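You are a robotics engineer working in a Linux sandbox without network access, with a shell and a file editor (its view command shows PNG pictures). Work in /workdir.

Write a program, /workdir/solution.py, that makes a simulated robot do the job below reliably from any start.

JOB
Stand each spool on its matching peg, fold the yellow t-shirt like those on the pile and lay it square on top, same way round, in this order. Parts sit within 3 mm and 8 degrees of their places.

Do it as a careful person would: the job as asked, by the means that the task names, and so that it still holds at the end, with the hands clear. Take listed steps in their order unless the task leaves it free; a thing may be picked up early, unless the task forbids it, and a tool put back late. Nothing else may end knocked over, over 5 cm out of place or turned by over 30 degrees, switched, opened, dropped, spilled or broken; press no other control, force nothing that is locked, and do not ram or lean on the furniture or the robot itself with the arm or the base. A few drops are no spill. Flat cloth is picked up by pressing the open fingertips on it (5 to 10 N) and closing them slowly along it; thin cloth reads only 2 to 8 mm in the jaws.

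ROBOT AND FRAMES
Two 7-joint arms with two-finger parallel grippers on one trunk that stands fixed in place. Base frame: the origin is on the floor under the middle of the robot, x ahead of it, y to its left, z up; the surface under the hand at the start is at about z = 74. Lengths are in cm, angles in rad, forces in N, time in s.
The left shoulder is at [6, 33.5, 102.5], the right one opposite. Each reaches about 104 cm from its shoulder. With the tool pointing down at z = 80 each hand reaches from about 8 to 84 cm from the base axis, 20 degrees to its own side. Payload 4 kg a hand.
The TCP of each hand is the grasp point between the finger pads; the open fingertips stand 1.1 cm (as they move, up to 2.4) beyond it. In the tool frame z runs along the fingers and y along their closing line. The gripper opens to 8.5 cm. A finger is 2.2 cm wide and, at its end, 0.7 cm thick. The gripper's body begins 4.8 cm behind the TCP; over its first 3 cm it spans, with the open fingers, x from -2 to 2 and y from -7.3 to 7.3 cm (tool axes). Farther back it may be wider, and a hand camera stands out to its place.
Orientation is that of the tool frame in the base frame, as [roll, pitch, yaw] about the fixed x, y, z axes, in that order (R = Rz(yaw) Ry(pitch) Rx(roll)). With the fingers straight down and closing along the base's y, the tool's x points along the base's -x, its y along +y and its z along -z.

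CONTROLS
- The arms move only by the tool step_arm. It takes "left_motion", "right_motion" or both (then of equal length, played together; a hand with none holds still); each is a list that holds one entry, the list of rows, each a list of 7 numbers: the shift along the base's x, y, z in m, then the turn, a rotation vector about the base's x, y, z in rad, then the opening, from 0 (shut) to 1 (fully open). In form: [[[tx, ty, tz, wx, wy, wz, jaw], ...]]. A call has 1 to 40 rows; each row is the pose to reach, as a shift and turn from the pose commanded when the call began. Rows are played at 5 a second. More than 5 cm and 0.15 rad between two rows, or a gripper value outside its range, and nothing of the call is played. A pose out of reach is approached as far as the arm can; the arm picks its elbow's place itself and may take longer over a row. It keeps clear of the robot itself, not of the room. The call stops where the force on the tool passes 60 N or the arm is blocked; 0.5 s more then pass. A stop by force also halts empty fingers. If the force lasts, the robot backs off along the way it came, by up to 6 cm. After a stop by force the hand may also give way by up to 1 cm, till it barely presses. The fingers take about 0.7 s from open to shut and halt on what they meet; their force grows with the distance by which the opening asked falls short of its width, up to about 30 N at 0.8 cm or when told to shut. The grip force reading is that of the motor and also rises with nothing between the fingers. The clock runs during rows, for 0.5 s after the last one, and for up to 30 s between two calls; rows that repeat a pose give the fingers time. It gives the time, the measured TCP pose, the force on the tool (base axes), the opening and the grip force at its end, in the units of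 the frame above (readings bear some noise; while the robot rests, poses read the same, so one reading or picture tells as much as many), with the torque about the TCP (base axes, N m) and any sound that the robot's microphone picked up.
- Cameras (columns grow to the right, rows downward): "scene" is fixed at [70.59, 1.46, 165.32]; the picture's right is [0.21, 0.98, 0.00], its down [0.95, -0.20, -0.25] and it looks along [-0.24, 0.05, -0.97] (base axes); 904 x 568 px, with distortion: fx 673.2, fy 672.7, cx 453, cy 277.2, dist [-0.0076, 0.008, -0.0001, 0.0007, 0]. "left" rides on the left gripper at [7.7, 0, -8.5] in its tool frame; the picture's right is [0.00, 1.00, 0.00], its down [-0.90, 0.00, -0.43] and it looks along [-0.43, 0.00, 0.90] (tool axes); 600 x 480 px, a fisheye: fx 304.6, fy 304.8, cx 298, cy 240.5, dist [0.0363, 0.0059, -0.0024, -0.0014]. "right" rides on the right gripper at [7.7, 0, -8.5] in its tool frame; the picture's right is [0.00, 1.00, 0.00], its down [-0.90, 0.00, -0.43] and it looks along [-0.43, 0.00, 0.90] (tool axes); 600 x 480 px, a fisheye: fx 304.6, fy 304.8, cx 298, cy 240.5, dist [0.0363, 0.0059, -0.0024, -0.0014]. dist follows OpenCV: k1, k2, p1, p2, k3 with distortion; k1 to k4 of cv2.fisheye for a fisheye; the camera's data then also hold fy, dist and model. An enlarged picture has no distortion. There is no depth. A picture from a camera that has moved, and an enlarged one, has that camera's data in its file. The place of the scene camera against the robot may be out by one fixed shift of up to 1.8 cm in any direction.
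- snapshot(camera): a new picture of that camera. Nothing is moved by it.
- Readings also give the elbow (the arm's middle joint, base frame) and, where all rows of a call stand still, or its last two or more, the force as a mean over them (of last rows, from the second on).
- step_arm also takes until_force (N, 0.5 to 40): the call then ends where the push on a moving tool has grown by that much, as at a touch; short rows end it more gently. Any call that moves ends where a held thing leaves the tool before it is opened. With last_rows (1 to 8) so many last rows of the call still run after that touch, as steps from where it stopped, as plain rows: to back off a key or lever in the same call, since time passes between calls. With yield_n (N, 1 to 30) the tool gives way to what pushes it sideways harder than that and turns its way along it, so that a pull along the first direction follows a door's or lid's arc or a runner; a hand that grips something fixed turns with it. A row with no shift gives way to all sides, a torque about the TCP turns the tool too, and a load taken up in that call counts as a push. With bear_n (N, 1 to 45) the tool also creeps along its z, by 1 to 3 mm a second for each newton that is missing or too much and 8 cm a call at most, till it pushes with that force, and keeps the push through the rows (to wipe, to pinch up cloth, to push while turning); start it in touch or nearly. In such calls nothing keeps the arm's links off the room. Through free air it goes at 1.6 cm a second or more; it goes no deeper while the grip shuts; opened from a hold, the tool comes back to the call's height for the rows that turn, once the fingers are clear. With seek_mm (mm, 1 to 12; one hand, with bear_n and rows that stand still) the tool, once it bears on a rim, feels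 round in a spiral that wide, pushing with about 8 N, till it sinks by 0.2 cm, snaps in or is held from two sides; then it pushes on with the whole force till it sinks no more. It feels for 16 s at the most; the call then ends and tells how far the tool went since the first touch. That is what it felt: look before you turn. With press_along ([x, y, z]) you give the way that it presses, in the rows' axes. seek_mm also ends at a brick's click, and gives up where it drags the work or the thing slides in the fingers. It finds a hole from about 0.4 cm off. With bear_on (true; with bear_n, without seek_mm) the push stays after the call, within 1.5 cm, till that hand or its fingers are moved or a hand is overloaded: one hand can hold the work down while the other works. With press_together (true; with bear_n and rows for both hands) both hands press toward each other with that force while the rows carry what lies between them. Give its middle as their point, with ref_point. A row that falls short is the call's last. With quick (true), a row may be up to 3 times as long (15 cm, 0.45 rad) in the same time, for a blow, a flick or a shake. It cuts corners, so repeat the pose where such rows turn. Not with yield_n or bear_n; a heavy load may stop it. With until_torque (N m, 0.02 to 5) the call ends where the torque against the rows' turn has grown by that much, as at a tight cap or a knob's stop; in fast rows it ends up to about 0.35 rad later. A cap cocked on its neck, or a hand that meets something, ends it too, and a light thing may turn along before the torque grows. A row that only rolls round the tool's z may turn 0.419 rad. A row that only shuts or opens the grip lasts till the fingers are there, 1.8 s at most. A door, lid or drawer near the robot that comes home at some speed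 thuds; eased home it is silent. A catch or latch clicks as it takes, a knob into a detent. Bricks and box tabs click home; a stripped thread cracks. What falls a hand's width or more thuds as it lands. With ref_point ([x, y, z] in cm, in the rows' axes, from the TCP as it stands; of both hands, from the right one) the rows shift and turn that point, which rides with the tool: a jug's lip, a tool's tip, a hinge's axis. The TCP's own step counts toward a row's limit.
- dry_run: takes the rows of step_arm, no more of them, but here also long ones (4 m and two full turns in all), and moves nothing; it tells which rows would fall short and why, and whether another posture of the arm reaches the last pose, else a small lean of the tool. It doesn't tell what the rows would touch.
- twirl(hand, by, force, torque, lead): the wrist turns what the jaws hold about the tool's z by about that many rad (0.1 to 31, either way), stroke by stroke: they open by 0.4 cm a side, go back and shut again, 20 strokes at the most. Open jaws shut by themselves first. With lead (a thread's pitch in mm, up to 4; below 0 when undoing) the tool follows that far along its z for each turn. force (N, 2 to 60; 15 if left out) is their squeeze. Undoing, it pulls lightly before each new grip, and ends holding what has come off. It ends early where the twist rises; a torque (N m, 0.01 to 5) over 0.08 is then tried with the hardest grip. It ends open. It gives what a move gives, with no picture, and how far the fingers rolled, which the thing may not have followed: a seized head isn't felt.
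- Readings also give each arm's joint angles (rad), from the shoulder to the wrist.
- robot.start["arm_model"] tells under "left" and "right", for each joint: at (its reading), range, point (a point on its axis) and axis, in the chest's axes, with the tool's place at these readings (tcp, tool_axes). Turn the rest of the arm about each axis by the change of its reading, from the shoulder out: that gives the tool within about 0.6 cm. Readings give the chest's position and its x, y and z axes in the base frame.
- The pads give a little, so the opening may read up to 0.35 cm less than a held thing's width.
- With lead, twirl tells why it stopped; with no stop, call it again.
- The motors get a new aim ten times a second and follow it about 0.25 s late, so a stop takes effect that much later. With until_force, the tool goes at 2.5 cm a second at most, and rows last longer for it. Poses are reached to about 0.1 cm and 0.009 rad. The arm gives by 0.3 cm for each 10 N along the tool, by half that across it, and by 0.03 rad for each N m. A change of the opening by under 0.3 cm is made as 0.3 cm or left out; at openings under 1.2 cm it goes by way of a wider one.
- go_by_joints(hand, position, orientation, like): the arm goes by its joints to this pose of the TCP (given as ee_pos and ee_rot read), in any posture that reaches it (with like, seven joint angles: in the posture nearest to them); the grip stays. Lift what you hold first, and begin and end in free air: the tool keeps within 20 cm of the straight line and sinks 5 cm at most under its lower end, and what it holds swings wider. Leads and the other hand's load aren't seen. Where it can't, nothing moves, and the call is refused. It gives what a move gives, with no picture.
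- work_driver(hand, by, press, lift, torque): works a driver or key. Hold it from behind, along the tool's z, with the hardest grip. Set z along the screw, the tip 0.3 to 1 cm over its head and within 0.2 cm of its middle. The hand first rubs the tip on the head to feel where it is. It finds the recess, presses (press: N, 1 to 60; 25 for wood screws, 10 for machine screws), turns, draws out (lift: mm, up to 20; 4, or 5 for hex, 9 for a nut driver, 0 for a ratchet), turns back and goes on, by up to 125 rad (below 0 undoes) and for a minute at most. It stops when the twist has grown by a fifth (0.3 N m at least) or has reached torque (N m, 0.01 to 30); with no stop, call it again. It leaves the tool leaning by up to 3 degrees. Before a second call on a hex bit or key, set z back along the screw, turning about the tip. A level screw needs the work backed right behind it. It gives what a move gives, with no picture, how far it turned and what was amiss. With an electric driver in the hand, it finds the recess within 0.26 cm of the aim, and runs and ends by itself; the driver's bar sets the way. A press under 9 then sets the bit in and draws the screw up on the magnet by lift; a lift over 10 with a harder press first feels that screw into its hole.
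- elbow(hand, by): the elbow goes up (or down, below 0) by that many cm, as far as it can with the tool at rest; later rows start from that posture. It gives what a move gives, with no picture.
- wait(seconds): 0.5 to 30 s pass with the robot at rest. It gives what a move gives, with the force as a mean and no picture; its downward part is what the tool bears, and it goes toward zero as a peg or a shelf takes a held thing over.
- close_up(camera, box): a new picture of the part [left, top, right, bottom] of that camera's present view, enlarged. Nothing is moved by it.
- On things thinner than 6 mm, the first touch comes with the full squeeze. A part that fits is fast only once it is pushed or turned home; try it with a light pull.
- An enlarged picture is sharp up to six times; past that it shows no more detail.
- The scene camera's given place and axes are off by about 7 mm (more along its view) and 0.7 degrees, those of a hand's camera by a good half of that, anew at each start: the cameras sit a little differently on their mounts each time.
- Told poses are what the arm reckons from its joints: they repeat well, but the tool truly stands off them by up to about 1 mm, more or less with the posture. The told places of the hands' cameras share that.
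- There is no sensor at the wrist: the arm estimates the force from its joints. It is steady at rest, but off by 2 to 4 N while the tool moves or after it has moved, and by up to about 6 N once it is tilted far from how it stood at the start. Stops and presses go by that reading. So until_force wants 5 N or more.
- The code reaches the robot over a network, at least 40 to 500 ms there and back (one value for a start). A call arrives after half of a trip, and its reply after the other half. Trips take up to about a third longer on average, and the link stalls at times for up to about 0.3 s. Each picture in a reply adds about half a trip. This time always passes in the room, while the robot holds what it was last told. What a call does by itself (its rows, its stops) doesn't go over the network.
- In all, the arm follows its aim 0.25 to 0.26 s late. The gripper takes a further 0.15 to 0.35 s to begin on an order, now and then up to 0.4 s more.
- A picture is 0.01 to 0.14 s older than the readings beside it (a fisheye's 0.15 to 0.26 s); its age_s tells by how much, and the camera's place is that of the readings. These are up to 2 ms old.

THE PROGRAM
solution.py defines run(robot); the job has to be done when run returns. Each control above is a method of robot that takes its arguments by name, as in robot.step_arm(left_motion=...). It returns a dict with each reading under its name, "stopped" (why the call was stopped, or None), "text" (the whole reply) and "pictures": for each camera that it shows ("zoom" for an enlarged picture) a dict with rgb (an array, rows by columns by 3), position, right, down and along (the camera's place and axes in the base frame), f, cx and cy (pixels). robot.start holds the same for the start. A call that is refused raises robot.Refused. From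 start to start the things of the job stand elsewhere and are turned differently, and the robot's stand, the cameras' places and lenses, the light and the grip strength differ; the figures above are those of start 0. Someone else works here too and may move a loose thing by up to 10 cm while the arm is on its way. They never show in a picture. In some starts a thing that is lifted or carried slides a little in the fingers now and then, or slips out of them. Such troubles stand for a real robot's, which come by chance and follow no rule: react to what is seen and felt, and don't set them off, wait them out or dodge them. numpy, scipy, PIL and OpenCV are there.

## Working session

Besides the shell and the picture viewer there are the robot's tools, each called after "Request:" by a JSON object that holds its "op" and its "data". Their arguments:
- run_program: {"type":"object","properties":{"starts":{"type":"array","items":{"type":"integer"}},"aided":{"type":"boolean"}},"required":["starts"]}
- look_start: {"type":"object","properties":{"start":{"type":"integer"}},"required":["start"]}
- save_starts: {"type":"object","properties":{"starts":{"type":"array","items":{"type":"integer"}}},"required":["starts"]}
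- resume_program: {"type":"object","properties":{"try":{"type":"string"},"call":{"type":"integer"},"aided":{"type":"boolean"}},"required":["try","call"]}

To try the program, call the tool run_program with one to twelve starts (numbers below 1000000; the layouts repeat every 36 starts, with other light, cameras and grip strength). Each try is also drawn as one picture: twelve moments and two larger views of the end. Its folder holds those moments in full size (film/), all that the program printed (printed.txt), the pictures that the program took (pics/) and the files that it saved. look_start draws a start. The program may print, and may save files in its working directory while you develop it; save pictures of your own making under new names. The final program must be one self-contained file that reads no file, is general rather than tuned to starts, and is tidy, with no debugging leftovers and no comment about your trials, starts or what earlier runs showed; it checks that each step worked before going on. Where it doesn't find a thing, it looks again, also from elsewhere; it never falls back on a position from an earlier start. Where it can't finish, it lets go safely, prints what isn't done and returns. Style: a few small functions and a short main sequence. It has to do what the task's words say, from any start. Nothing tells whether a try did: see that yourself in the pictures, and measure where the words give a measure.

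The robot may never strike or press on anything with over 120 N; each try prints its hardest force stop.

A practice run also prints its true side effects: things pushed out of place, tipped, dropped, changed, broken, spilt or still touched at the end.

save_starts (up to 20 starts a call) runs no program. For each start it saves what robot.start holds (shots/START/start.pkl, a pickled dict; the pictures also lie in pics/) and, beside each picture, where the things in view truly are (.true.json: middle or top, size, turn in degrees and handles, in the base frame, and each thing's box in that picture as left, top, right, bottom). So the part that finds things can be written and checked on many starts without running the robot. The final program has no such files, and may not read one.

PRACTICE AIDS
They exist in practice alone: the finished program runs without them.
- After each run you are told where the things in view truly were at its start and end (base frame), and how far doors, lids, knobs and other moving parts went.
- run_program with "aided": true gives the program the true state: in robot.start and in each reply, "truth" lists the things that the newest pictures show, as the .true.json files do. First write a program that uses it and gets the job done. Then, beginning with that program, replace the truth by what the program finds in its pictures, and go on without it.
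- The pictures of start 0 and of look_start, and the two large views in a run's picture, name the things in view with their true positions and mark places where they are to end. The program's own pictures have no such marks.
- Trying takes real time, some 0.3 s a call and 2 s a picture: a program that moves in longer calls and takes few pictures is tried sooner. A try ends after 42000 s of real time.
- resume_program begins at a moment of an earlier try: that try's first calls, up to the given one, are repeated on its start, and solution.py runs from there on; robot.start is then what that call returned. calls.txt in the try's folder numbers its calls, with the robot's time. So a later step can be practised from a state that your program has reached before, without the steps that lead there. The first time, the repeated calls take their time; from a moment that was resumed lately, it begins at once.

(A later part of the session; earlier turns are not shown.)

View /workdir/dev/sheet_scene1.jpg

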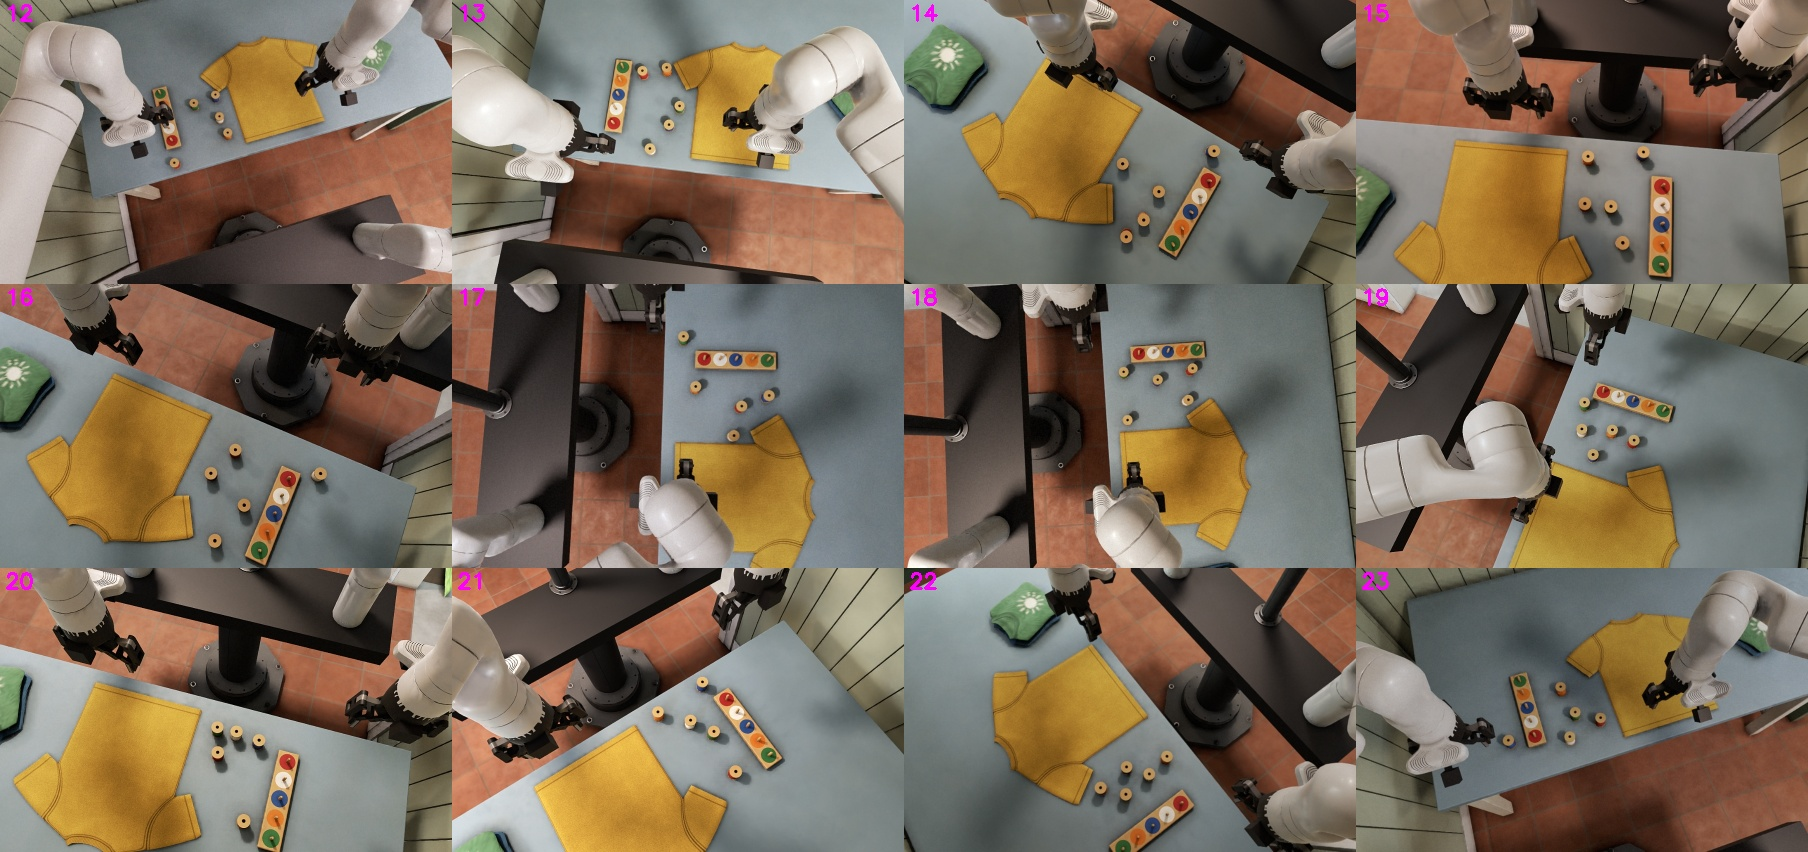

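View /workdir/dev/sheet_scene2.jpg

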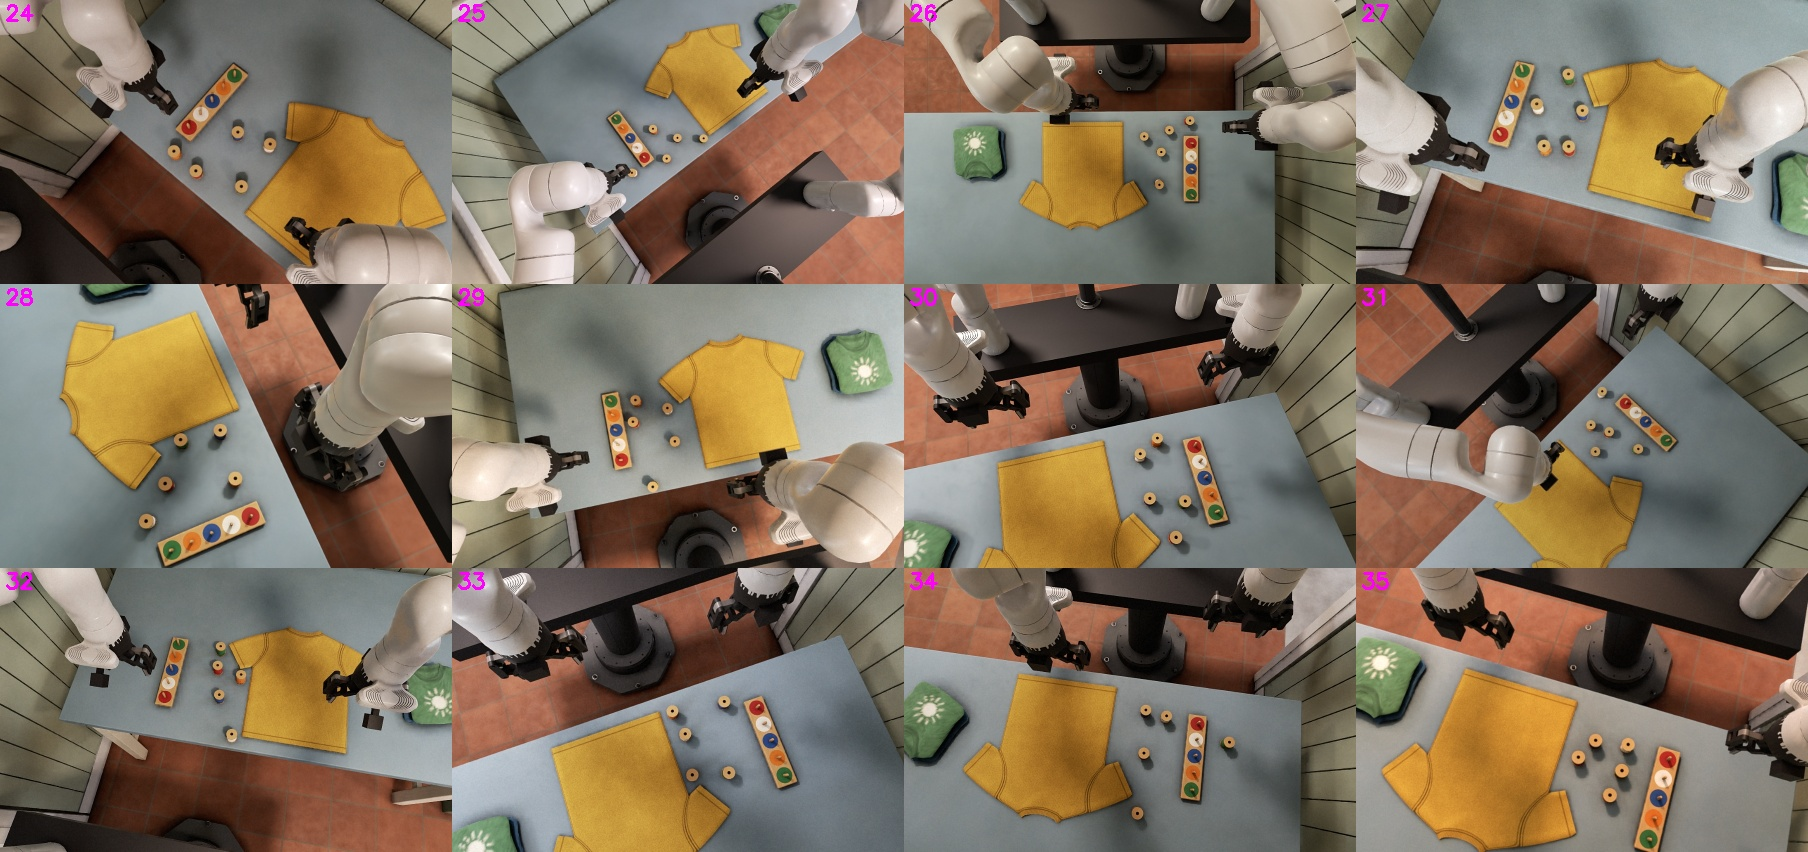

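```bash
cd /workdir; cat > dev/base.py <<'E'
import time
import numpy as np
import cv2
from scipy.spatial.transform import Rotation as Rot

DOWN = Rot.from_euler("xyz", [np.pi, 0, np.pi])

def down(yaw=0.0, lean=0.0):
    return Rot.from_euler("z", yaw) * Rot.from_euler("y", -lean) * DOWN

class Rig:
    def __init__(s, robot):
        s.r = robot
        s.last = robot.start
        s.pos = {h: np.array(robot.start[h + "_ee_pos"], float) for h in ("left", "right")}
        s.rot = {h: Rot.from_euler("xyz", robot.start[h + "_ee_rot"]) for h in ("left", "right")}
        s.jaw = {h: min(1.0, robot.start[h + "_gripper_width"] / 8.5) for h in ("left", "right")}
    def sync(s, h):
        s.pos[h] = np.array(s.last[h + "_ee_pos"], float)
        s.rot[h] = Rot.from_euler("xyz", s.last[h + "_ee_rot"])
    def play(s, paths, **kw):
        n = max(len(p) for p in paths.values())
        paths = {h: list(p) + [p[-1]] * (n - len(p)) for h, p in paths.items()}
        for a in range(0, n, 40):
            args = {}
            for h, p in paths.items():
                args[h + "_motion"] = [[[*((q - s.pos[h]) / 100), *(R * s.rot[h].inv()).as_rotvec(), float(j)] for q, R, j in p[a:a + 40]]]
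                args[h + "_motion"] = [[[float(x) for x in row] for row in args[h + "_motion"][0]]]
            t = time.time()
            s.last = s.r.step_arm(**args, **kw)
            for h, p in paths.items():
                s.pos[h], s.rot[h], s.jaw[h] = p[a:a + 40][-1]
                if s.last["stopped"] or kw: s.sync(h)
            print("call rows", min(40, n - a), "real %.1f" % (time.time() - t), "clock", s.last["clock"], "stopped", s.last["stopped"], list(s.last["pictures"]),
                  [(h, s.last[h + "_ee_pos"], s.last[h + "_force"], s.last[h + "_gripper_width"], s.last[h+"_grasp_force"]) for h in paths], flush=True)
            if s.last["stopped"]: break
        return s.last
    def line(s, h, pts, step=4.0, turn=0.13):
        p0, R0, j0 = s.pos[h], s.rot[h], s.jaw[h]
        out = []
        for p, R, j in pts:
            p = p0 if p is None else np.array(p, float); R = R0 if R is None else R; j = j0 if j is None else j
            w = (R * R0.inv()).as_rotvec()
            n = int(max(1, np.ceil(np.linalg.norm(p - p0) / step), np.ceil(np.linalg.norm(w) / turn)))
            out += [(p0 + (p - p0) * k / n, Rot.from_rotvec(w * k / n) * R0, j0 + (j - j0) * k / n) for k in range(1, n + 1)]
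            p0, R0, j0 = p, R, j
        return out
    def go(s, h, p=None, R=None, j=None, step=4.0, **kw):
        return s.play({h: s.line(h, [(p, R, j)], step)}, **kw)
E
cat dev/base.py > solution.py; cat >> solution.py <<'E'

def run(robot):
    g = Rig(robot)
    print(robot.start["truth"])
    r = g.play({"right": g.line("right", [([52, -49, 98], down(), None)]), "left": g.line("left", [([58, 24.5, 92], down(), None)])})
    print(r["text"]); print(r.keys()); print(r["truth"])
    for cam, box in (("right", [150,120,450,360]), ("left", [200,160,400,320]), ("scene", [0,0,904,568])):
        t=time.time(); z = robot.close_up(camera=cam, box=box); print(time.time()-t, z["text"], {k:(v if k!='rgb' else v.shape) for k,v in z["pictures"]["zoom"].items()})
    r = g.play({"right": g.line("right", [([66, -15, 100], down(), None)]), "left": g.line("left", [([55, 24.5, 84], down(0,0.6), None)])})
    for cam, box in (("right", [150,120,450,360]), ("left", [200,100,400,260])):
        z = robot.close_up(camera=cam, box=box)
    t=time.time(); r=robot.wait(seconds=5); print("wait", time.time()-t)
    t=time.time(); r=robot.snapshot(camera="scene"); print("snap", time.time()-t, r["text"])
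E
```

```text
(no output)
```

Request:
{"op": "run_program", "data": {"starts": [7], "aided": true}}

```text
start 7: the program ran to its end; ended at 14 s after 9 calls; force stops 0; side effects: none; picture: runs/004_start7/film.png
truly, at the start (base frame, cm): red spool middle [56.0, 7.6, 76.0], turned -67.0 degrees; white spool middle [64.9, 13.3, 76.0], turned -54.0 degrees; blue spool middle [54.1, 14.2, 76.0], turned 58.0 degrees; orange spool middle [50.2, 31.0, 76.0], turned -147.0 degrees; green spool middle [77.7, 12.5, 76.0], turned -150.0 degrees; yellow t-shirt middle [67.5, -15.0, 74.2], its own corners (two of the hem, then the upper outer ends) [[47.0, -30.0, 74.2], [47.0, 0.1, 74.3], [77.6, 8.1, 74.3], [77.6, -38.0, 74.3]], the middle of its top edge [85.5, -15.0, 74.2], 100% lying open; spool holder middle [64.0, 24.5, 76.3], turned 0.0 degrees; folded green t-shirt middle [59.0, -51.8, 77.0], turned -110.0 degrees
truly, at the end (base frame, cm): red spool middle [56.0, 7.6, 76.0], turned -67.0 degrees; white spool middle [64.9, 13.3, 76.0], turned -54.0 degrees; blue spool middle [54.1, 14.2, 76.0], turned 58.0 degrees; orange spool middle [50.2, 31.0, 76.0], turned -147.0 degrees; green spool middle [77.7, 12.5, 76.0], turned -150.0 degrees; yellow t-shirt middle [67.5, -15.0, 74.2], its own corners (two of the hem, then the upper outer ends) [[47.0, -30.0, 74.2], [47.0, 0.1, 74.3], [77.6, 8.1, 74.3], [77.6, -38.0, 74.3]], the middle of its top edge [85.5, -15.0, 74.2], 100% lying open; spool holder middle [64.0, 24.5, 76.3], turned 0.0 degrees; folded green t-shirt middle [59.0, -51.8, 77.0], turned -110.0 degrees; folded blue t-shirt middle [59.3, -51.6, 75.0], turned -113.0 degrees
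0, 78.0]}, {'name': 'white spool', 'centre': [64.9, 13.3, 76.0], 'size': [3.0, 2.9, 4.0], 'yaw': -54.0, 'tilt': 0, 'foot_top_z': [74.0, 78.0]}, {'name': 'blue spool', 'centre': [54.1, 14.2, 76.0], 'size': [3.0, 2.9, 4.0], 'yaw': 58.0, 'tilt': 0, 'foot_top_z': [74.0, 78.0]}, {'name': 'orange spool', 'centre': [50.2, 31.0, 76.0], 'size': [3.0, 2.9, 4.0], 'yaw': -147.0, 'tilt': 0, 'foot_top_z': [74.0, 78.0]}, {'name': 'green spool', 'centre': [77.7, 12.5, 76.0], 'size': [3.0, 2.9, 4.0], 'yaw': -150.0, 'tilt': 0, 'foot_top_z': [74.0, 78.0]}, {'name': 'yellow t-shirt', 'centre': [67.5, -15.0, 74.2], 'corners': [[47.0, 0.1, 74.3], [47.0, -30.0, 74.2], [77.6, -38.0, 74.3], [77.6, 8.1, 74.3]], 'top_z': 74.8, 'own_corners': [[47.0, -30.0, 74.2], [47.0, 0.1, 74.3], [77.6, 8.1, 74.3], [77.6, -38.0, 74.3]], 'lies_open': 1.0, 'neck': [85.5, -15.0, 74.2]}, {'name': 'spool holder', 'centre': [64.0, 24.5, 76.3], 'size': [23.6, 5.2, 4.7], 'yaw': 0.0, 'tilt': 0, 'foot_top_z': [74.0, 78.7]}, {'name': 'folded green t-shirt', 'centre': [59.0, -51.8, 77.0], 'size': [18.0, 19.9, 2.0], 'yaw': -110.0, 'tilt': 0, 'foot_top_z': [76.0, 78.1]}, {'name': 'folded blue t-shirt', 'centre': [59.3, -51.6, 75.0], 'size': [18.0, 19.9, 2.0], 'yaw': -113.0, 'tilt': 0, 'foot_top_z': [73.7, 76.2]}]
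2.174955368041992 1.76 times; it has an f, cx and cy of its own {'position': array([ 44.23, -49.04, 106.63]), 'right': array([-3.e-04,  1.e+00,  6.e-04]), 'down': array([ 9.028e-01, -1.000e-04,  4.302e-01]), 'along': array([ 4.302e-01,  6.000e-04, -9.028e-01]), 'f': 536.1, 'cx': 295.1, 'cy': 300.9, 'age_s': 0.234, 'rgb': (600, 600, 3)}
1.527510166168213 2.84 times; it has an f, cx and cy of its own {'position': array([ 50.21,  24.57, 100.48]), 'right': array([-5.e-04,  1.e+00,  7.e-04]), 'down': array([9.031e-01, 1.000e-04, 4.294e-01]), 'along': array([ 4.294e-01,  8.000e-04, -9.031e-01]), 'f': 865.9, 'cx': 293.4, 'cy': 301.4, 'age_s': 0.192, 'rgb': (600, 600, 3)}
1.2507941722869873 1.00 times; it has an f, cx and cy of its own {'position': array([ 66.2 ,   7.17, 167.68]), 'right': array([-0.0719,  0.9974,  0.    ]), 'down': array([ 0.9807,  0.0707, -0.1821]), 'along': array([-0.1817, -0.0131, -0.9833]), 'f': 663.5, 'cx': 453.6, 'cy': 278.3, 'age_s': 0.082, 'rgb': (571, 904, 3)}
call rows 10 real 5.9 clock 7.5 stopped None [] [('right', [66.01, -14.99, 99.96], [0.9, -0.4, 0.5], 8.53, 0.0), ('left', [55.05, 24.49, 84.02], [1.1, -0.5, 2.8], 8.53, 0.0)]
wait 9.439153909683228
snap 1.582139015197754 taken
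```

```bash
cd /workdir; ls -R runs/004_start7; cat runs/004_start7/calls.txt; cut -c1-600 runs/004_start7/printed.txt
```

```text
runs/004_start7:
calls.txt
film
film.png
pics
printed.txt
solution.py

runs/004_start7/film:
00_0s.png
01_0s.png
02_7s.png
03_7s.png
04_7s.png
05_14s.png
06_14s.png
07_14s.png
08_14s.png
09_14s.png
10_14s.png
11_14s.png

runs/004_start7/pics:
000_left.json
000_left.png
000_right.json
000_right.png
000_scene.json
000_scene.png
002_zoom.json
002_zoom.png
003_zoom.json
003_zoom.png
004_zoom.json
004_zoom.png
007_zoom.json
007_zoom.png
008_zoom.json
008_zoom.png
011_scene.json
011_scene.png
1 3.2 s step_arm
2 3.4 s close_up
3 3.7 s close_up
4 3.9 s close_up
5 7.5 s step_arm
6 7.7 s close_up
7 7.9 s close_up
8 13.7 s wait
9 13.8 s snapshot
[{'name': 'red spool', 'centre': [56.0, 7.6, 76.0], 'size': [3.0, 2.9, 4.0], 'yaw': -67.0, 'tilt': 0, 'foot_top_z': [74.0, 78.0]}, {'name': 'white spool', 'centre': [64.9, 13.3, 76.0], 'size': [3.0, 2.9, 4.0], 'yaw': -54.0, 'tilt': 0, 'foot_top_z': [74.0, 78.0]}, {'name': 'blue spool', 'centre': [54.1, 14.2, 76.0], 'size': [3.0, 2.9, 4.0], 'yaw': 58.0, 'tilt': 0, 'foot_top_z': [74.0, 78.0]}, {'name': 'orange spool', 'centre': [50.2, 31.0, 76.0], 'size': [3.0, 2.9, 4.0], 'yaw': -147.0, 'tilt': 0, 'foot_top_z': [74.0, 78.0]}, {'name': 'green spool', 'centre': [77.7, 12.5, 76.0], 'size': [3.0, 2.
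call rows 9 real 4.2 clock 3.2 stopped None [] [('right', [51.99, -48.98, 98.09], [-0.6, -0.2, 0.3], 8.53, 0.0), ('left', [57.96, 24.47, 92.02], [0.8, 2.1, 1.1], 8.53, 0.1)]
clock: 3.2
left_ee_pos: [57.96, 24.47, 92.02]
left_ee_rot: [3.14, 0.0, -3.141]
left_force: [0.8, 2.1, 1.1]
left_torque: [-0.47, 0.16, 0.2]
left_gripper_width: 8.53
left_grasp_force: 0.1
left_joint angles: [-0.304, 0.794, -0.892, 1.384, 0.623, 1.257, 2.51]
left_elbow: [34.12, 42.59, 132.41]
right_ee_pos: [51.99, -48.98, 98.09]
right_ee_rot: [3.142, 0.002, 3.142]
right_force: [-0.6, -0.2, 0.3]
right_torque: [0.06, 0.03, -0.04]
right_gripper_width: 8.53
right_grasp_force: 0.0
right_joint angles: [-0.897, 0.679, -1.012, 1.428, 0.578, 1.349, 3.002]
right_elbow: [21.6, -53.82, 135.59]
left joints allow a turn about the tool's z of: [0.873, -6.283]
right joints allow a turn about the tool's z of: [6.283, -0.524]
chest position: [0.01, -0.01, 102.5]
chest axes: [[1.0, 0.0, 0.0], [0.0, 1.0, 0.0], [0.0, 0.0, 1.0]]
dict_keys(['stopped', 'text', 'clock', 'left_ee_pos', 'left_ee_rot', 'left_force', 'left_torque', 'left_gripper_width', 'left_grasp_force', 'left_joint angles', 'left_elbow', 'right_ee_pos', 'right_ee_rot', 'right_force', 'right_torque', 'right_gripper_width', 'right_grasp_force', 'right_joint angles', 'right_elbow', "left joints allow a turn about the tool's z of", "right joints allow a turn about the tool's z of", 'chest position', 'chest axes', 'truth', 'pictures'])
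[{'name': 'red spool', 'centre': [56.0, 7.6, 76.0], 'size': [3.0, 2.9, 4.0], 'yaw': -67.0, 'tilt': 0, 'foot_top_z': [74.0, 78.0]}, {'name': 'white spool', 'centre': [64.9, 13.3, 76.0], 'size': [3.0, 2.9, 4.0], 'yaw': -54.0, 'tilt': 0, 'foot_top_z': [74.0, 78.0]}, {'name': 'blue spool', 'centre': [54.1, 14.2, 76.0], 'size': [3.0, 2.9, 4.0], 'yaw': 58.0, 'tilt': 0, 'foot_top_z': [74.0, 78.0]}, {'name': 'orange spool', 'centre': [50.2, 31.0, 76.0], 'size': [3.0, 2.9, 4.0], 'yaw': -147.0, 'tilt': 0, 'foot_top_z': [74.0, 78.0]}, {'name': 'green spool', 'centre': [77.7, 12.5, 76.0], 'size': [3.0, 2.
2.174955368041992 1.76 times; it has an f, cx and cy of its own {'position': array([ 44.23, -49.04, 106.63]), 'right': array([-3.e-04,  1.e+00,  6.e-04]), 'down': array([ 9.028e-01, -1.000e-04,  4.302e-01]), 'along': array([ 4.302e-01,  6.000e-04, -9.028e-01]), 'f': 536.1, 'cx': 295.1, 'cy': 300.9, 'age_s': 0.234, 'rgb': (600, 600, 3)}
1.527510166168213 2.84 times; it has an f, cx and cy of its own {'position': array([ 50.21,  24.57, 100.48]), 'right': array([-5.e-04,  1.e+00,  7.e-04]), 'down': array([9.031e-01, 1.000e-04, 4.294e-01]), 'along': array([ 4.294e-01,  8.000e-04, -9.031e-01]), 'f': 865.9, 'cx': 293.4, 'cy': 301.4, 'age_s': 0.192, 'rgb': (600, 600, 3)}
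1.2507941722869873 1.00 times; it has an f, cx and cy of its own {'position': array([ 66.2 ,   7.17, 167.68]), 'right': array([-0.0719,  0.9974,  0.    ]), 'down': array([ 0.9807,  0.0707, -0.1821]), 'along': array([-0.1817, -0.0131, -0.9833]), 'f': 663.5, 'cx': 453.6, 'cy': 278.3, 'age_s': 0.082, 'rgb': (571, 904, 3)}
call rows 10 real 5.9 clock 7.5 stopped None [] [('right', [66.01, -14.99, 99.96], [0.9, -0.4, 0.5], 8.53, 0.0), ('left', [55.05, 24.49, 84.02], [1.1, -0.5, 2.8], 8.53, 0.0)]
wait 9.439153909683228
snap 1.582139015197754 taken
```

View /workdir/runs/004_start7/film.png

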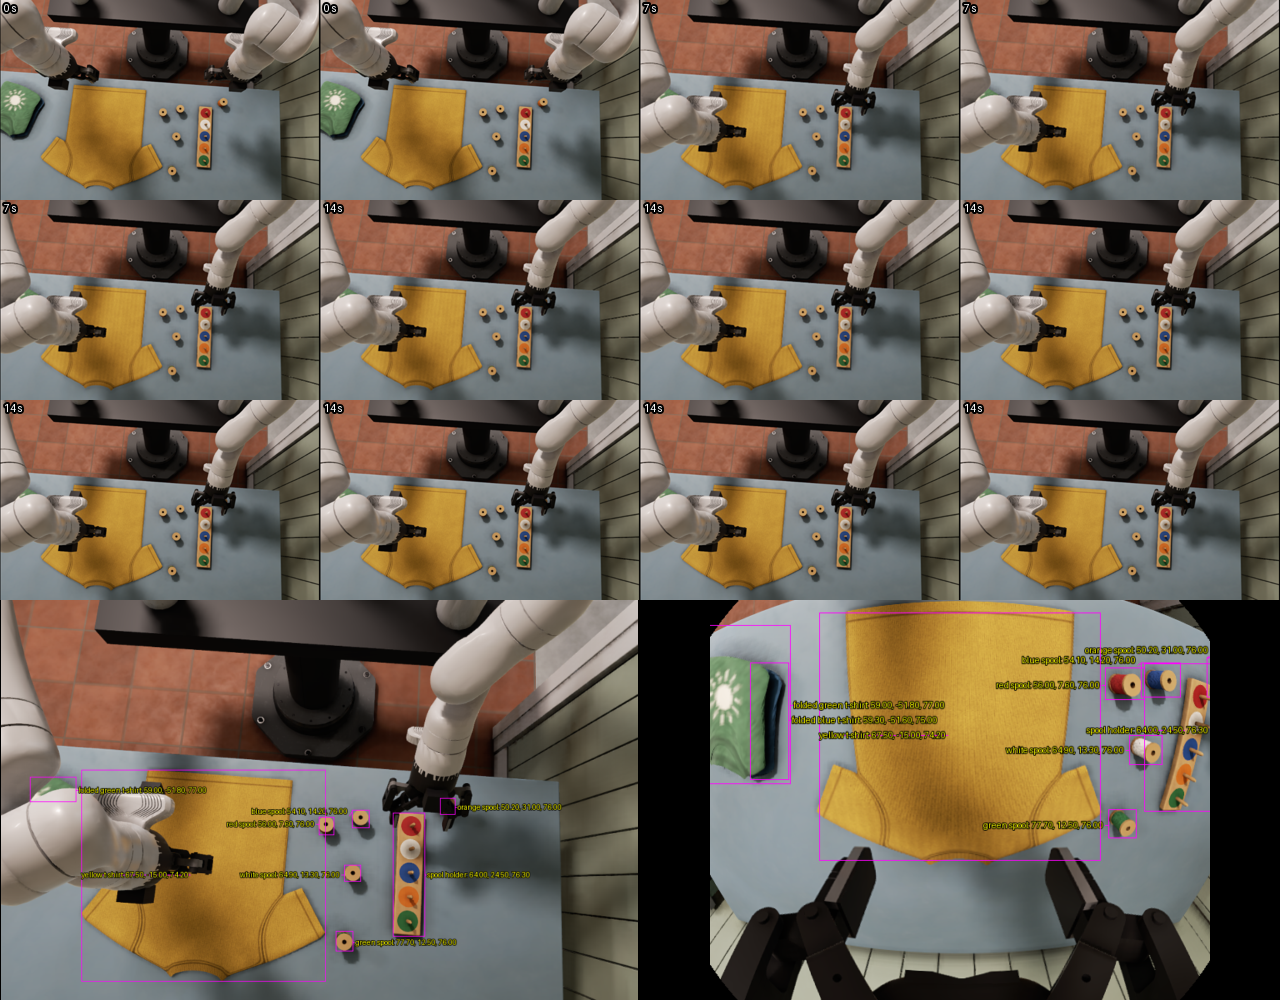

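```bash
cd /workdir; cat > dev/cat.py <<'E'
import sys, cv2, numpy as np
# usage: cat.py out cols height files...
out, cols, H = sys.argv[1], int(sys.argv[2]), int(sys.argv[3])
ims=[]
for f in sys.argv[4:]:
    im=cv2.imread(f); im=cv2.resize(im,(int(im.shape[1]*H/im.shape[0]),H),interpolation=cv2.INTER_AREA)
    cv2.putText(im,f.split('/')[-1][:-4],(4,14),0,0.5,(255,0,255),1)
    ims.append(im)
rows=[np.hstack(ims[i:i+cols]) for i in range(0,len(ims),cols)]
W=max(r.shape[1] for r in rows)
cv2.imwrite(out,np.vstack([np.pad(r,((0,0),(0,W-r.shape[1]),(0,0))) for r in rows]))
E
cd runs/004_start7/pics; python3 /workdir/dev/cat.py /workdir/dev/o.jpg 2 600 002_zoom.png 003_zoom.png 007_zoom.png 008_zoom.png
```

```text
(no output)
```

View /workdir/dev/o.jpg

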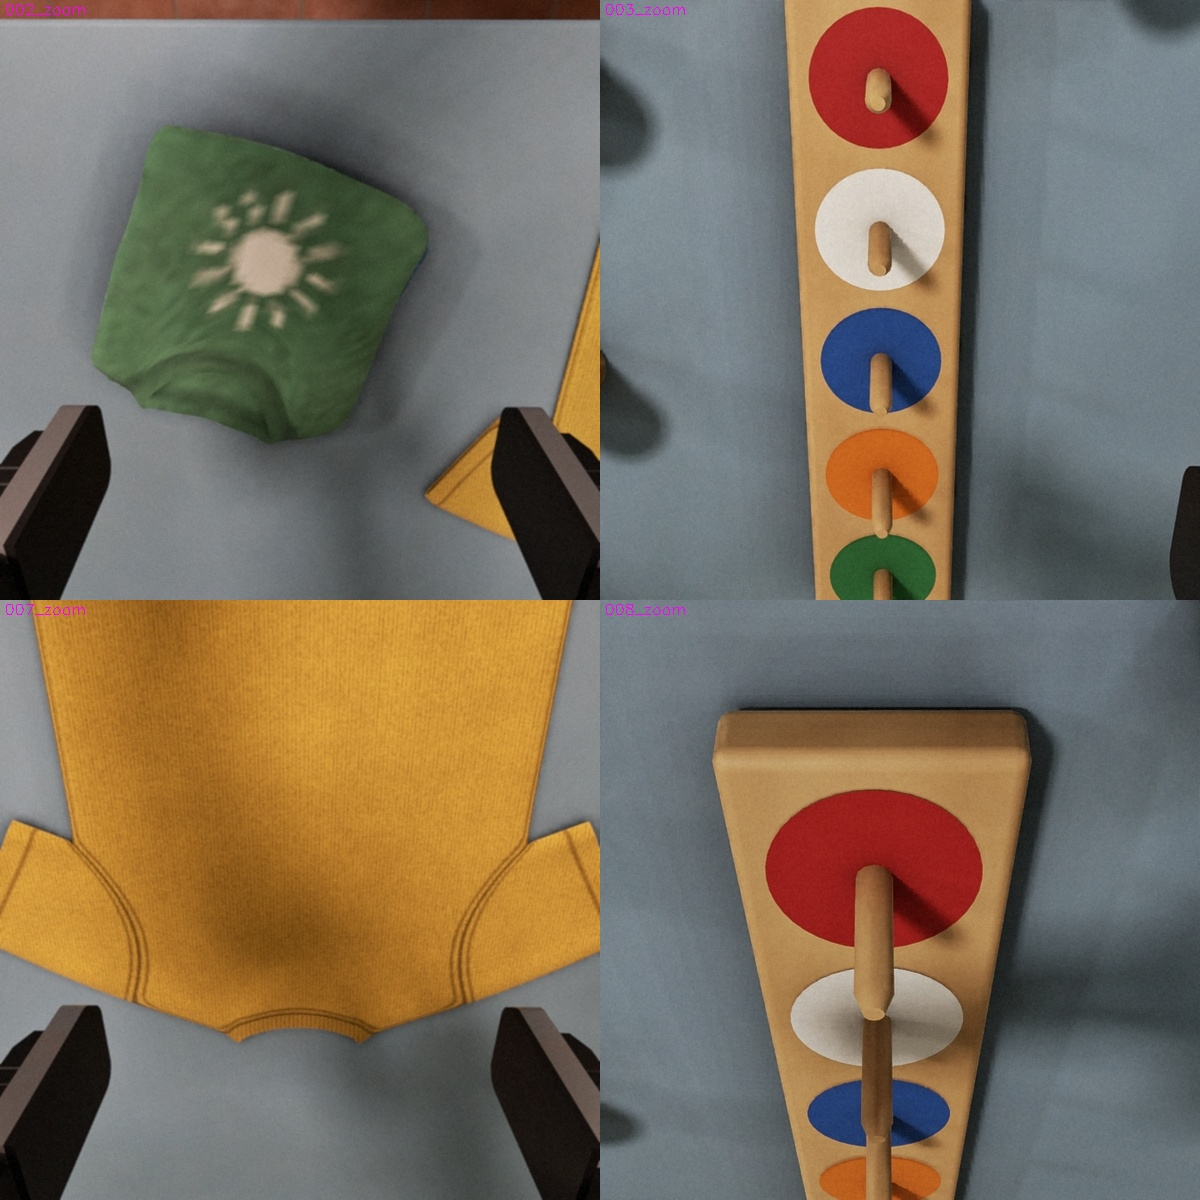

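```bash
cd /workdir; cat > dev/cam.py <<'E'
import json, numpy as np, cv2
def load(path):
    path=path.replace('.png','').replace('.json','')
    p=json.load(open(path+'.json')); p={k:(np.array(v) if isinstance(v,list) else v) for k,v in p.items()}
    p['rgb']=cv2.imread(path+'.png')[:,:,::-1].copy(); return p
def project(p, P):
    d=np.asarray(P,float)-p['position']
    x,y,z=d@p['right'],d@p['down'],d@p['along']
    m=p.get('model'); k=p.get('dist')
    if m=='fisheye':
        r=np.hypot(x,y)+1e-9; t=np.arctan2(r,z); td=t*(1+k[0]*t**2+k[1]*t**4+k[2]*t**6+k[3]*t**8)
        u,v=x/r*td,y/r*td
    else:
        u,v=x/z,y/z
        if k is not None:
            r2=u*u+v*v; s=1+k[0]*r2+k[1]*r2**2+k[4]*r2**3
            u,v=u*s+2*k[2]*u*v+k[3]*(r2+2*u*u), v*s+k[2]*(r2+2*v*v)+2*k[3]*u*v
    return np.stack([p['f']*u+p['cx'],p.get('fy',p['f'])*v+p['cy']],-1)
def topview(p,x0,x1,y0,y1,z,s=10,grid=5):
    # far x at top, left y at left (as the robot sees it)
    xs=x1-(np.arange(int((x1-x0)*s))+.5)/s; ys=y1-(np.arange(int((y1-y0)*s))+.5)/s
    X,Y=np.meshgrid(xs,ys,indexing='ij')
    uv=project(p,np.stack([X,Y,np.full_like(X,z)],-1)).astype(np.float32)
    im=cv2.remap(p['rgb'],uv[...,0],uv[...,1],cv2.INTER_LINEAR)[:,:,::-1].copy()
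    if grid:
        ov=im.copy()
        for x in np.arange(np.ceil(x0/grid)*grid,x1,grid):
            r=int((x1-x)*s); cv2.line(ov,(0,r),(im.shape[1],r),(255,255,255),1); cv2.putText(im,'%g'%x,(0,r-2),0,.4,(255,0,255),1); cv2.putText(ov,'%g'%x,(0,r-2),0,.4,(255,0,255),1)
        for y in np.arange(np.ceil(y0/grid)*grid,y1,grid):
            c=int((y1-y)*s); cv2.line(ov,(c,0),(c,im.shape[0]),(255,255,255),1); cv2.putText(im,'%g'%y,(c+2,10),0,.4,(255,0,255),1); cv2.putText(ov,'%g'%y,(c+2,10),0,.4,(255,0,255),1)
        im=cv2.addWeighted(im,.75,ov,.25,0)
    return im
E
python3 - <<'E'
import sys; sys.path.insert(0,'dev')
from cam import *
p=load('runs/004_start7/pics/000_scene')
cv2.imwrite('dev/o.jpg',topview(p,40,95,-65,35,74.3,13))
E
```

```text
(no output)
```

View /workdir/dev/o.jpg

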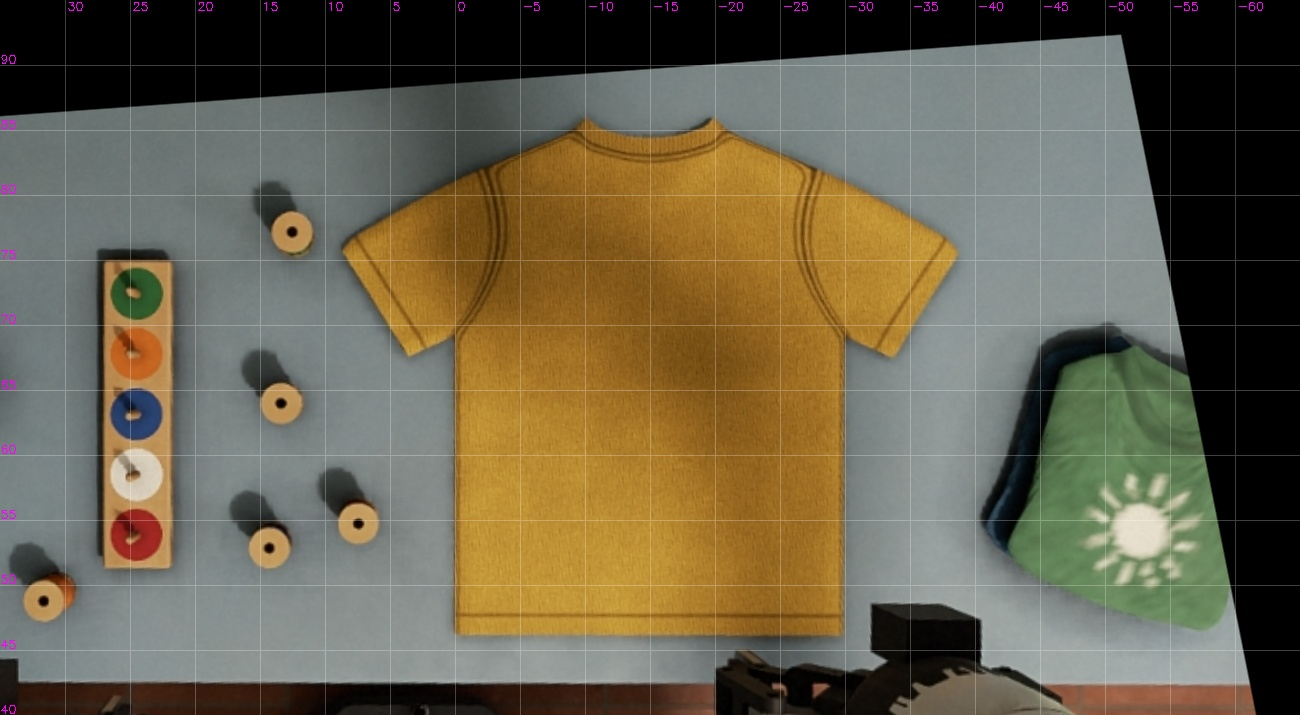

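```bash
cd /workdir; cat >> dev/base.py <<'E'
    def pinch(s, hands, n=7, rows=10):
        s.play({h: [(s.pos[h], s.rot[h], s.jaw[h])] * 3 for h in hands}, bear_n=n)
        return s.play({h: [(s.pos[h], s.rot[h], s.jaw[h] * max(0, 1 - k / rows)) for k in range(1, rows + 4)] for h in hands}, bear_n=n)
    def shirt(s):
        for t in s.last.get("truth", []):
            if t["name"] == "yellow t-shirt": print({k: v for k, v in t.items() if k != "name"})
E
cat dev/base.py > solution.py; cat >> solution.py <<'E'

def run(robot):
    g = Rig(robot)
    g.play({"right": g.line("right", [([51, -28.5, 85], down(), .5), ([51, -28.5, 77.3], None, None)]), "left": g.line("left", [([51, -1.5, 85], down(-np.pi/2), .5), ([51, -1.5, 77.3], None, None)])})
    robot.snapshot(camera="right"); robot.snapshot(camera="left")
    r = g.pinch(["left", "right"]); print(r["text"])
    robot.snapshot(camera="right"); robot.snapshot(camera="left")
    g.play({h: g.line(h, [(g.pos[h] + [0, 0, 5], None, None)], 1) for h in ("left", "right")})
    robot.snapshot(camera="right"); robot.snapshot(camera="left"); robot.close_up(camera="scene", box=[150,200,450,400])
    g.shirt()
    g.play({h: g.line(h, [(g.pos[h] + [0, d*4, 1], None, None), (g.pos[h] + [0, d*9, -1], None, None), (g.pos[h] + [0, d*10, -3], None, None)], 1) for h, d in (("left", -.4), ("right", 1))})
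    robot.snapshot(camera="right"); robot.snapshot(camera="left"); robot.close_up(camera="scene", box=[150,200,450,400])
    g.play({h: g.line(h, [(None, None, .5), (None, None, .5), (None, None, .5), (None, None, .5), (g.pos[h] + [-5, d, 20], None, None)], 3) for h, d in (("left", 10), ("right", -10))})
    robot.snapshot(camera="right"); robot.snapshot(camera="left"); robot.close_up(camera="scene", box=[150,200,450,400])
    g.shirt()
E
```

```text
(no output)
```

Request:
{"op": "run_program", "data": {"starts": [7], "aided": true}}

```text
start 7: the program ran to its end; ended at 28 s after 19 calls; force stops 0; side effects: none; picture: runs/005_start7/film.png
truly, at the start (base frame, cm): red spool middle [56.0, 7.6, 76.0], turned -67.0 degrees; white spool middle [64.9, 13.3, 76.0], turned -54.0 degrees; blue spool middle [54.1, 14.2, 76.0], turned 58.0 degrees; orange spool middle [50.2, 31.0, 76.0], turned -147.0 degrees; green spool middle [77.7, 12.5, 76.0], turned -150.0 degrees; yellow t-shirt middle [67.5, -15.0, 74.2], its own corners (two of the hem, then the upper outer ends) [[47.0, -30.0, 74.2], [47.0, 0.1, 74.3], [77.6, 8.1, 74.3], [77.6, -38.0, 74.3]], the middle of its top edge [85.5, -15.0, 74.2], 100% lying open; spool holder middle [64.0, 24.5, 76.3], turned 0.0 degrees; folded green t-shirt middle [59.0, -51.8, 77.0], turned -110.0 degrees
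truly, at the end (base frame, cm): red spool middle [56.0, 7.6, 76.0], turned -67.0 degrees; white spool middle [64.9, 13.3, 76.0], turned -54.0 degrees; blue spool middle [54.1, 14.2, 76.0], turned 58.0 degrees; orange spool middle [50.2, 31.0, 76.0], turned -147.0 degrees; green spool middle [77.7, 12.5, 76.0], turned -150.0 degrees; yellow t-shirt middle [65.9, -15.4, 74.5], its own corners (two of the hem, then the upper outer ends) [[47.2, -18.8, 75.3], [45.3, -2.9, 74.3], [75.7, 7.0, 74.3], [72.5, -37.0, 74.1]], the middle of its top edge [83.9, -16.0, 74.2], 90% lying open; folded green t-shirt middle [59.0, -51.8, 77.0], turned -110.0 degrees; folded blue t-shirt middle [59.3, -51.6, 75.0], turned -113.0 degrees; spool holder middle [64.0, 24.5, 76.3], turned 0.0 degrees
real 5.9 clock 3.5 stopped None [] [('right', [51.01, -28.51, 77.29], [-0.3, -1.3, 0.6], 4.2, 0.0), ('left', [50.67, 1.6, 86.79], [2.1, -0.6, 0.9], 4.64, 0.1)]
call rows 3 real 7.0 clock 5.3 stopped None [] [('left', [50.67, 1.61, 86.24], [2.3, -0.6, 0.0], 4.24, 0.1), ('right', [51.0, -28.52, 76.69], [0.5, -1.2, 1.6], 4.2, 0.0)]
call rows 13 real 118.8 clock 16.7 stopped None [] [('left', [50.66, 1.67, 79.32], [1.1, -0.1, 2.2], 0.0, 32.2), ('right', [51.09, -28.43, 76.62], [-0.6, 0.7, 6.4], 0.4, 5.9)]
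clock: 16.7
left_ee_pos: [50.66, 1.67, 79.32]
left_ee_rot: [3.138, 0.0, 1.752]
left_force: [1.1, -0.1, 2.2]
left_mean force: [1.59, -0.01, 1.88]
left_torque: [-0.17, -0.07, 0.31]
left_gripper_width: 0.0
left_grasp_force: 32.2
left_joint angles: [0.049, 1.564, -1.773, 1.442, 1.593, 1.772, 3.044]
left_elbow: [48.11, 32.2, 103.39]
right_ee_pos: [51.09, -28.43, 76.62]
right_ee_rot: [3.14, 0.005, -3.14]
right_force: [-0.6, 0.7, 6.4]
right_mean force: [-0.37, 0.75, 6.73]
right_torque: [-0.01, -0.01, 0.04]
right_gripper_width: 0.4
right_grasp_force: 5.9
right_joint angles: [-0.283, 0.827, -0.59, 1.82, 0.684, 0.702, 2.447]
right_elbow: [35.41, -42.2, 131.2]
left joints allow a turn about the tool's z of: [0.0, -6.109]
right joints allow a turn about the tool's z of: [6.283, -1.047]
chest position: [0.0, 0.0, 102.5]
chest axes: [[1.0, 0.0, 0.0001], [0.0, 1.0, -0.0001], [-0.0001, 0.0001, 1.0]]
call rows 5 real 17.5 clock 18.9 stopped None [] [('left', [50.63, 1.63, 84.43], [2.0, -0.2, 0.2], 0.0, 32.3), ('right', [50.99, -28.5, 81.23], [0.3, 0.1, -0.9], 0.4, 4.5)]
{'centre': [66.3, -16.3, 74.6], 'corners': [[45.3, -2.9, 74.3], [47.5, -29.8, 78.9], [76.5, -38.9, 74.2], [75.6, 7.0, 74.3]], 'top_z': 80.2, 'own_corners': [[47.5, -29.8, 78.9], [45.3, -2.9, 74.3], [75.6, 7.0, 74.3], [76.5, -38.9, 74.2]], 'lies_open': 1.0, 'neck': [84.2, -15.8, 74.2]}
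call rows 14 real 38.7 clock 23.1 stopped None [] [('left', [50.69, -2.34, 81.34], [0.5, 0.8, 2.0], 0.0, 32.1), ('right', [51.03, -18.48, 78.26], [0.6, -0.7, 1.5], 0.4, 4.8)]
call rows 12 real 20.2 clock 27.6 stopped None [] [('left', [45.63, 7.69, 101.44], [1.1, -1.2, 0.4], 4.28, 0.0), ('right', [45.97, -28.47, 98.25], [1.2, 1.2, 1.1], 4.28, 0.0)]
{'centre': [65.9, -15.4, 74.5], 'corners': [[45.3, -2.9, 74.3], [71.4, -37.6, 74.2], [85.2, -21.1, 74.2], [74.7, 7.7, 74.3]], 'top_z': 77.2, 'own_corners': [[47.2, -18.8, 75.3], [45.3, -2.9, 74.3], [75.7, 7.0, 74.3], [72.5, -37.0, 74.1]], 'lies_open': 0.9, 'neck': [83.9, -16.0, 74.2]}
```

```bash
cd /workdir; cd runs/005_start7/pics; ls *.png; python3 /workdir/dev/cat.py /workdir/dev/o.jpg 3 480 $(ls *right.png | tail -5) $(ls *zoom.png)
```

```text
000_left.png
000_right.png
000_scene.png
002_right.png
003_left.png
008_right.png
009_left.png
011_right.png
012_left.png
013_zoom.png
016_right.png
017_left.png
018_zoom.png
020_right.png
021_left.png
022_zoom.png
```

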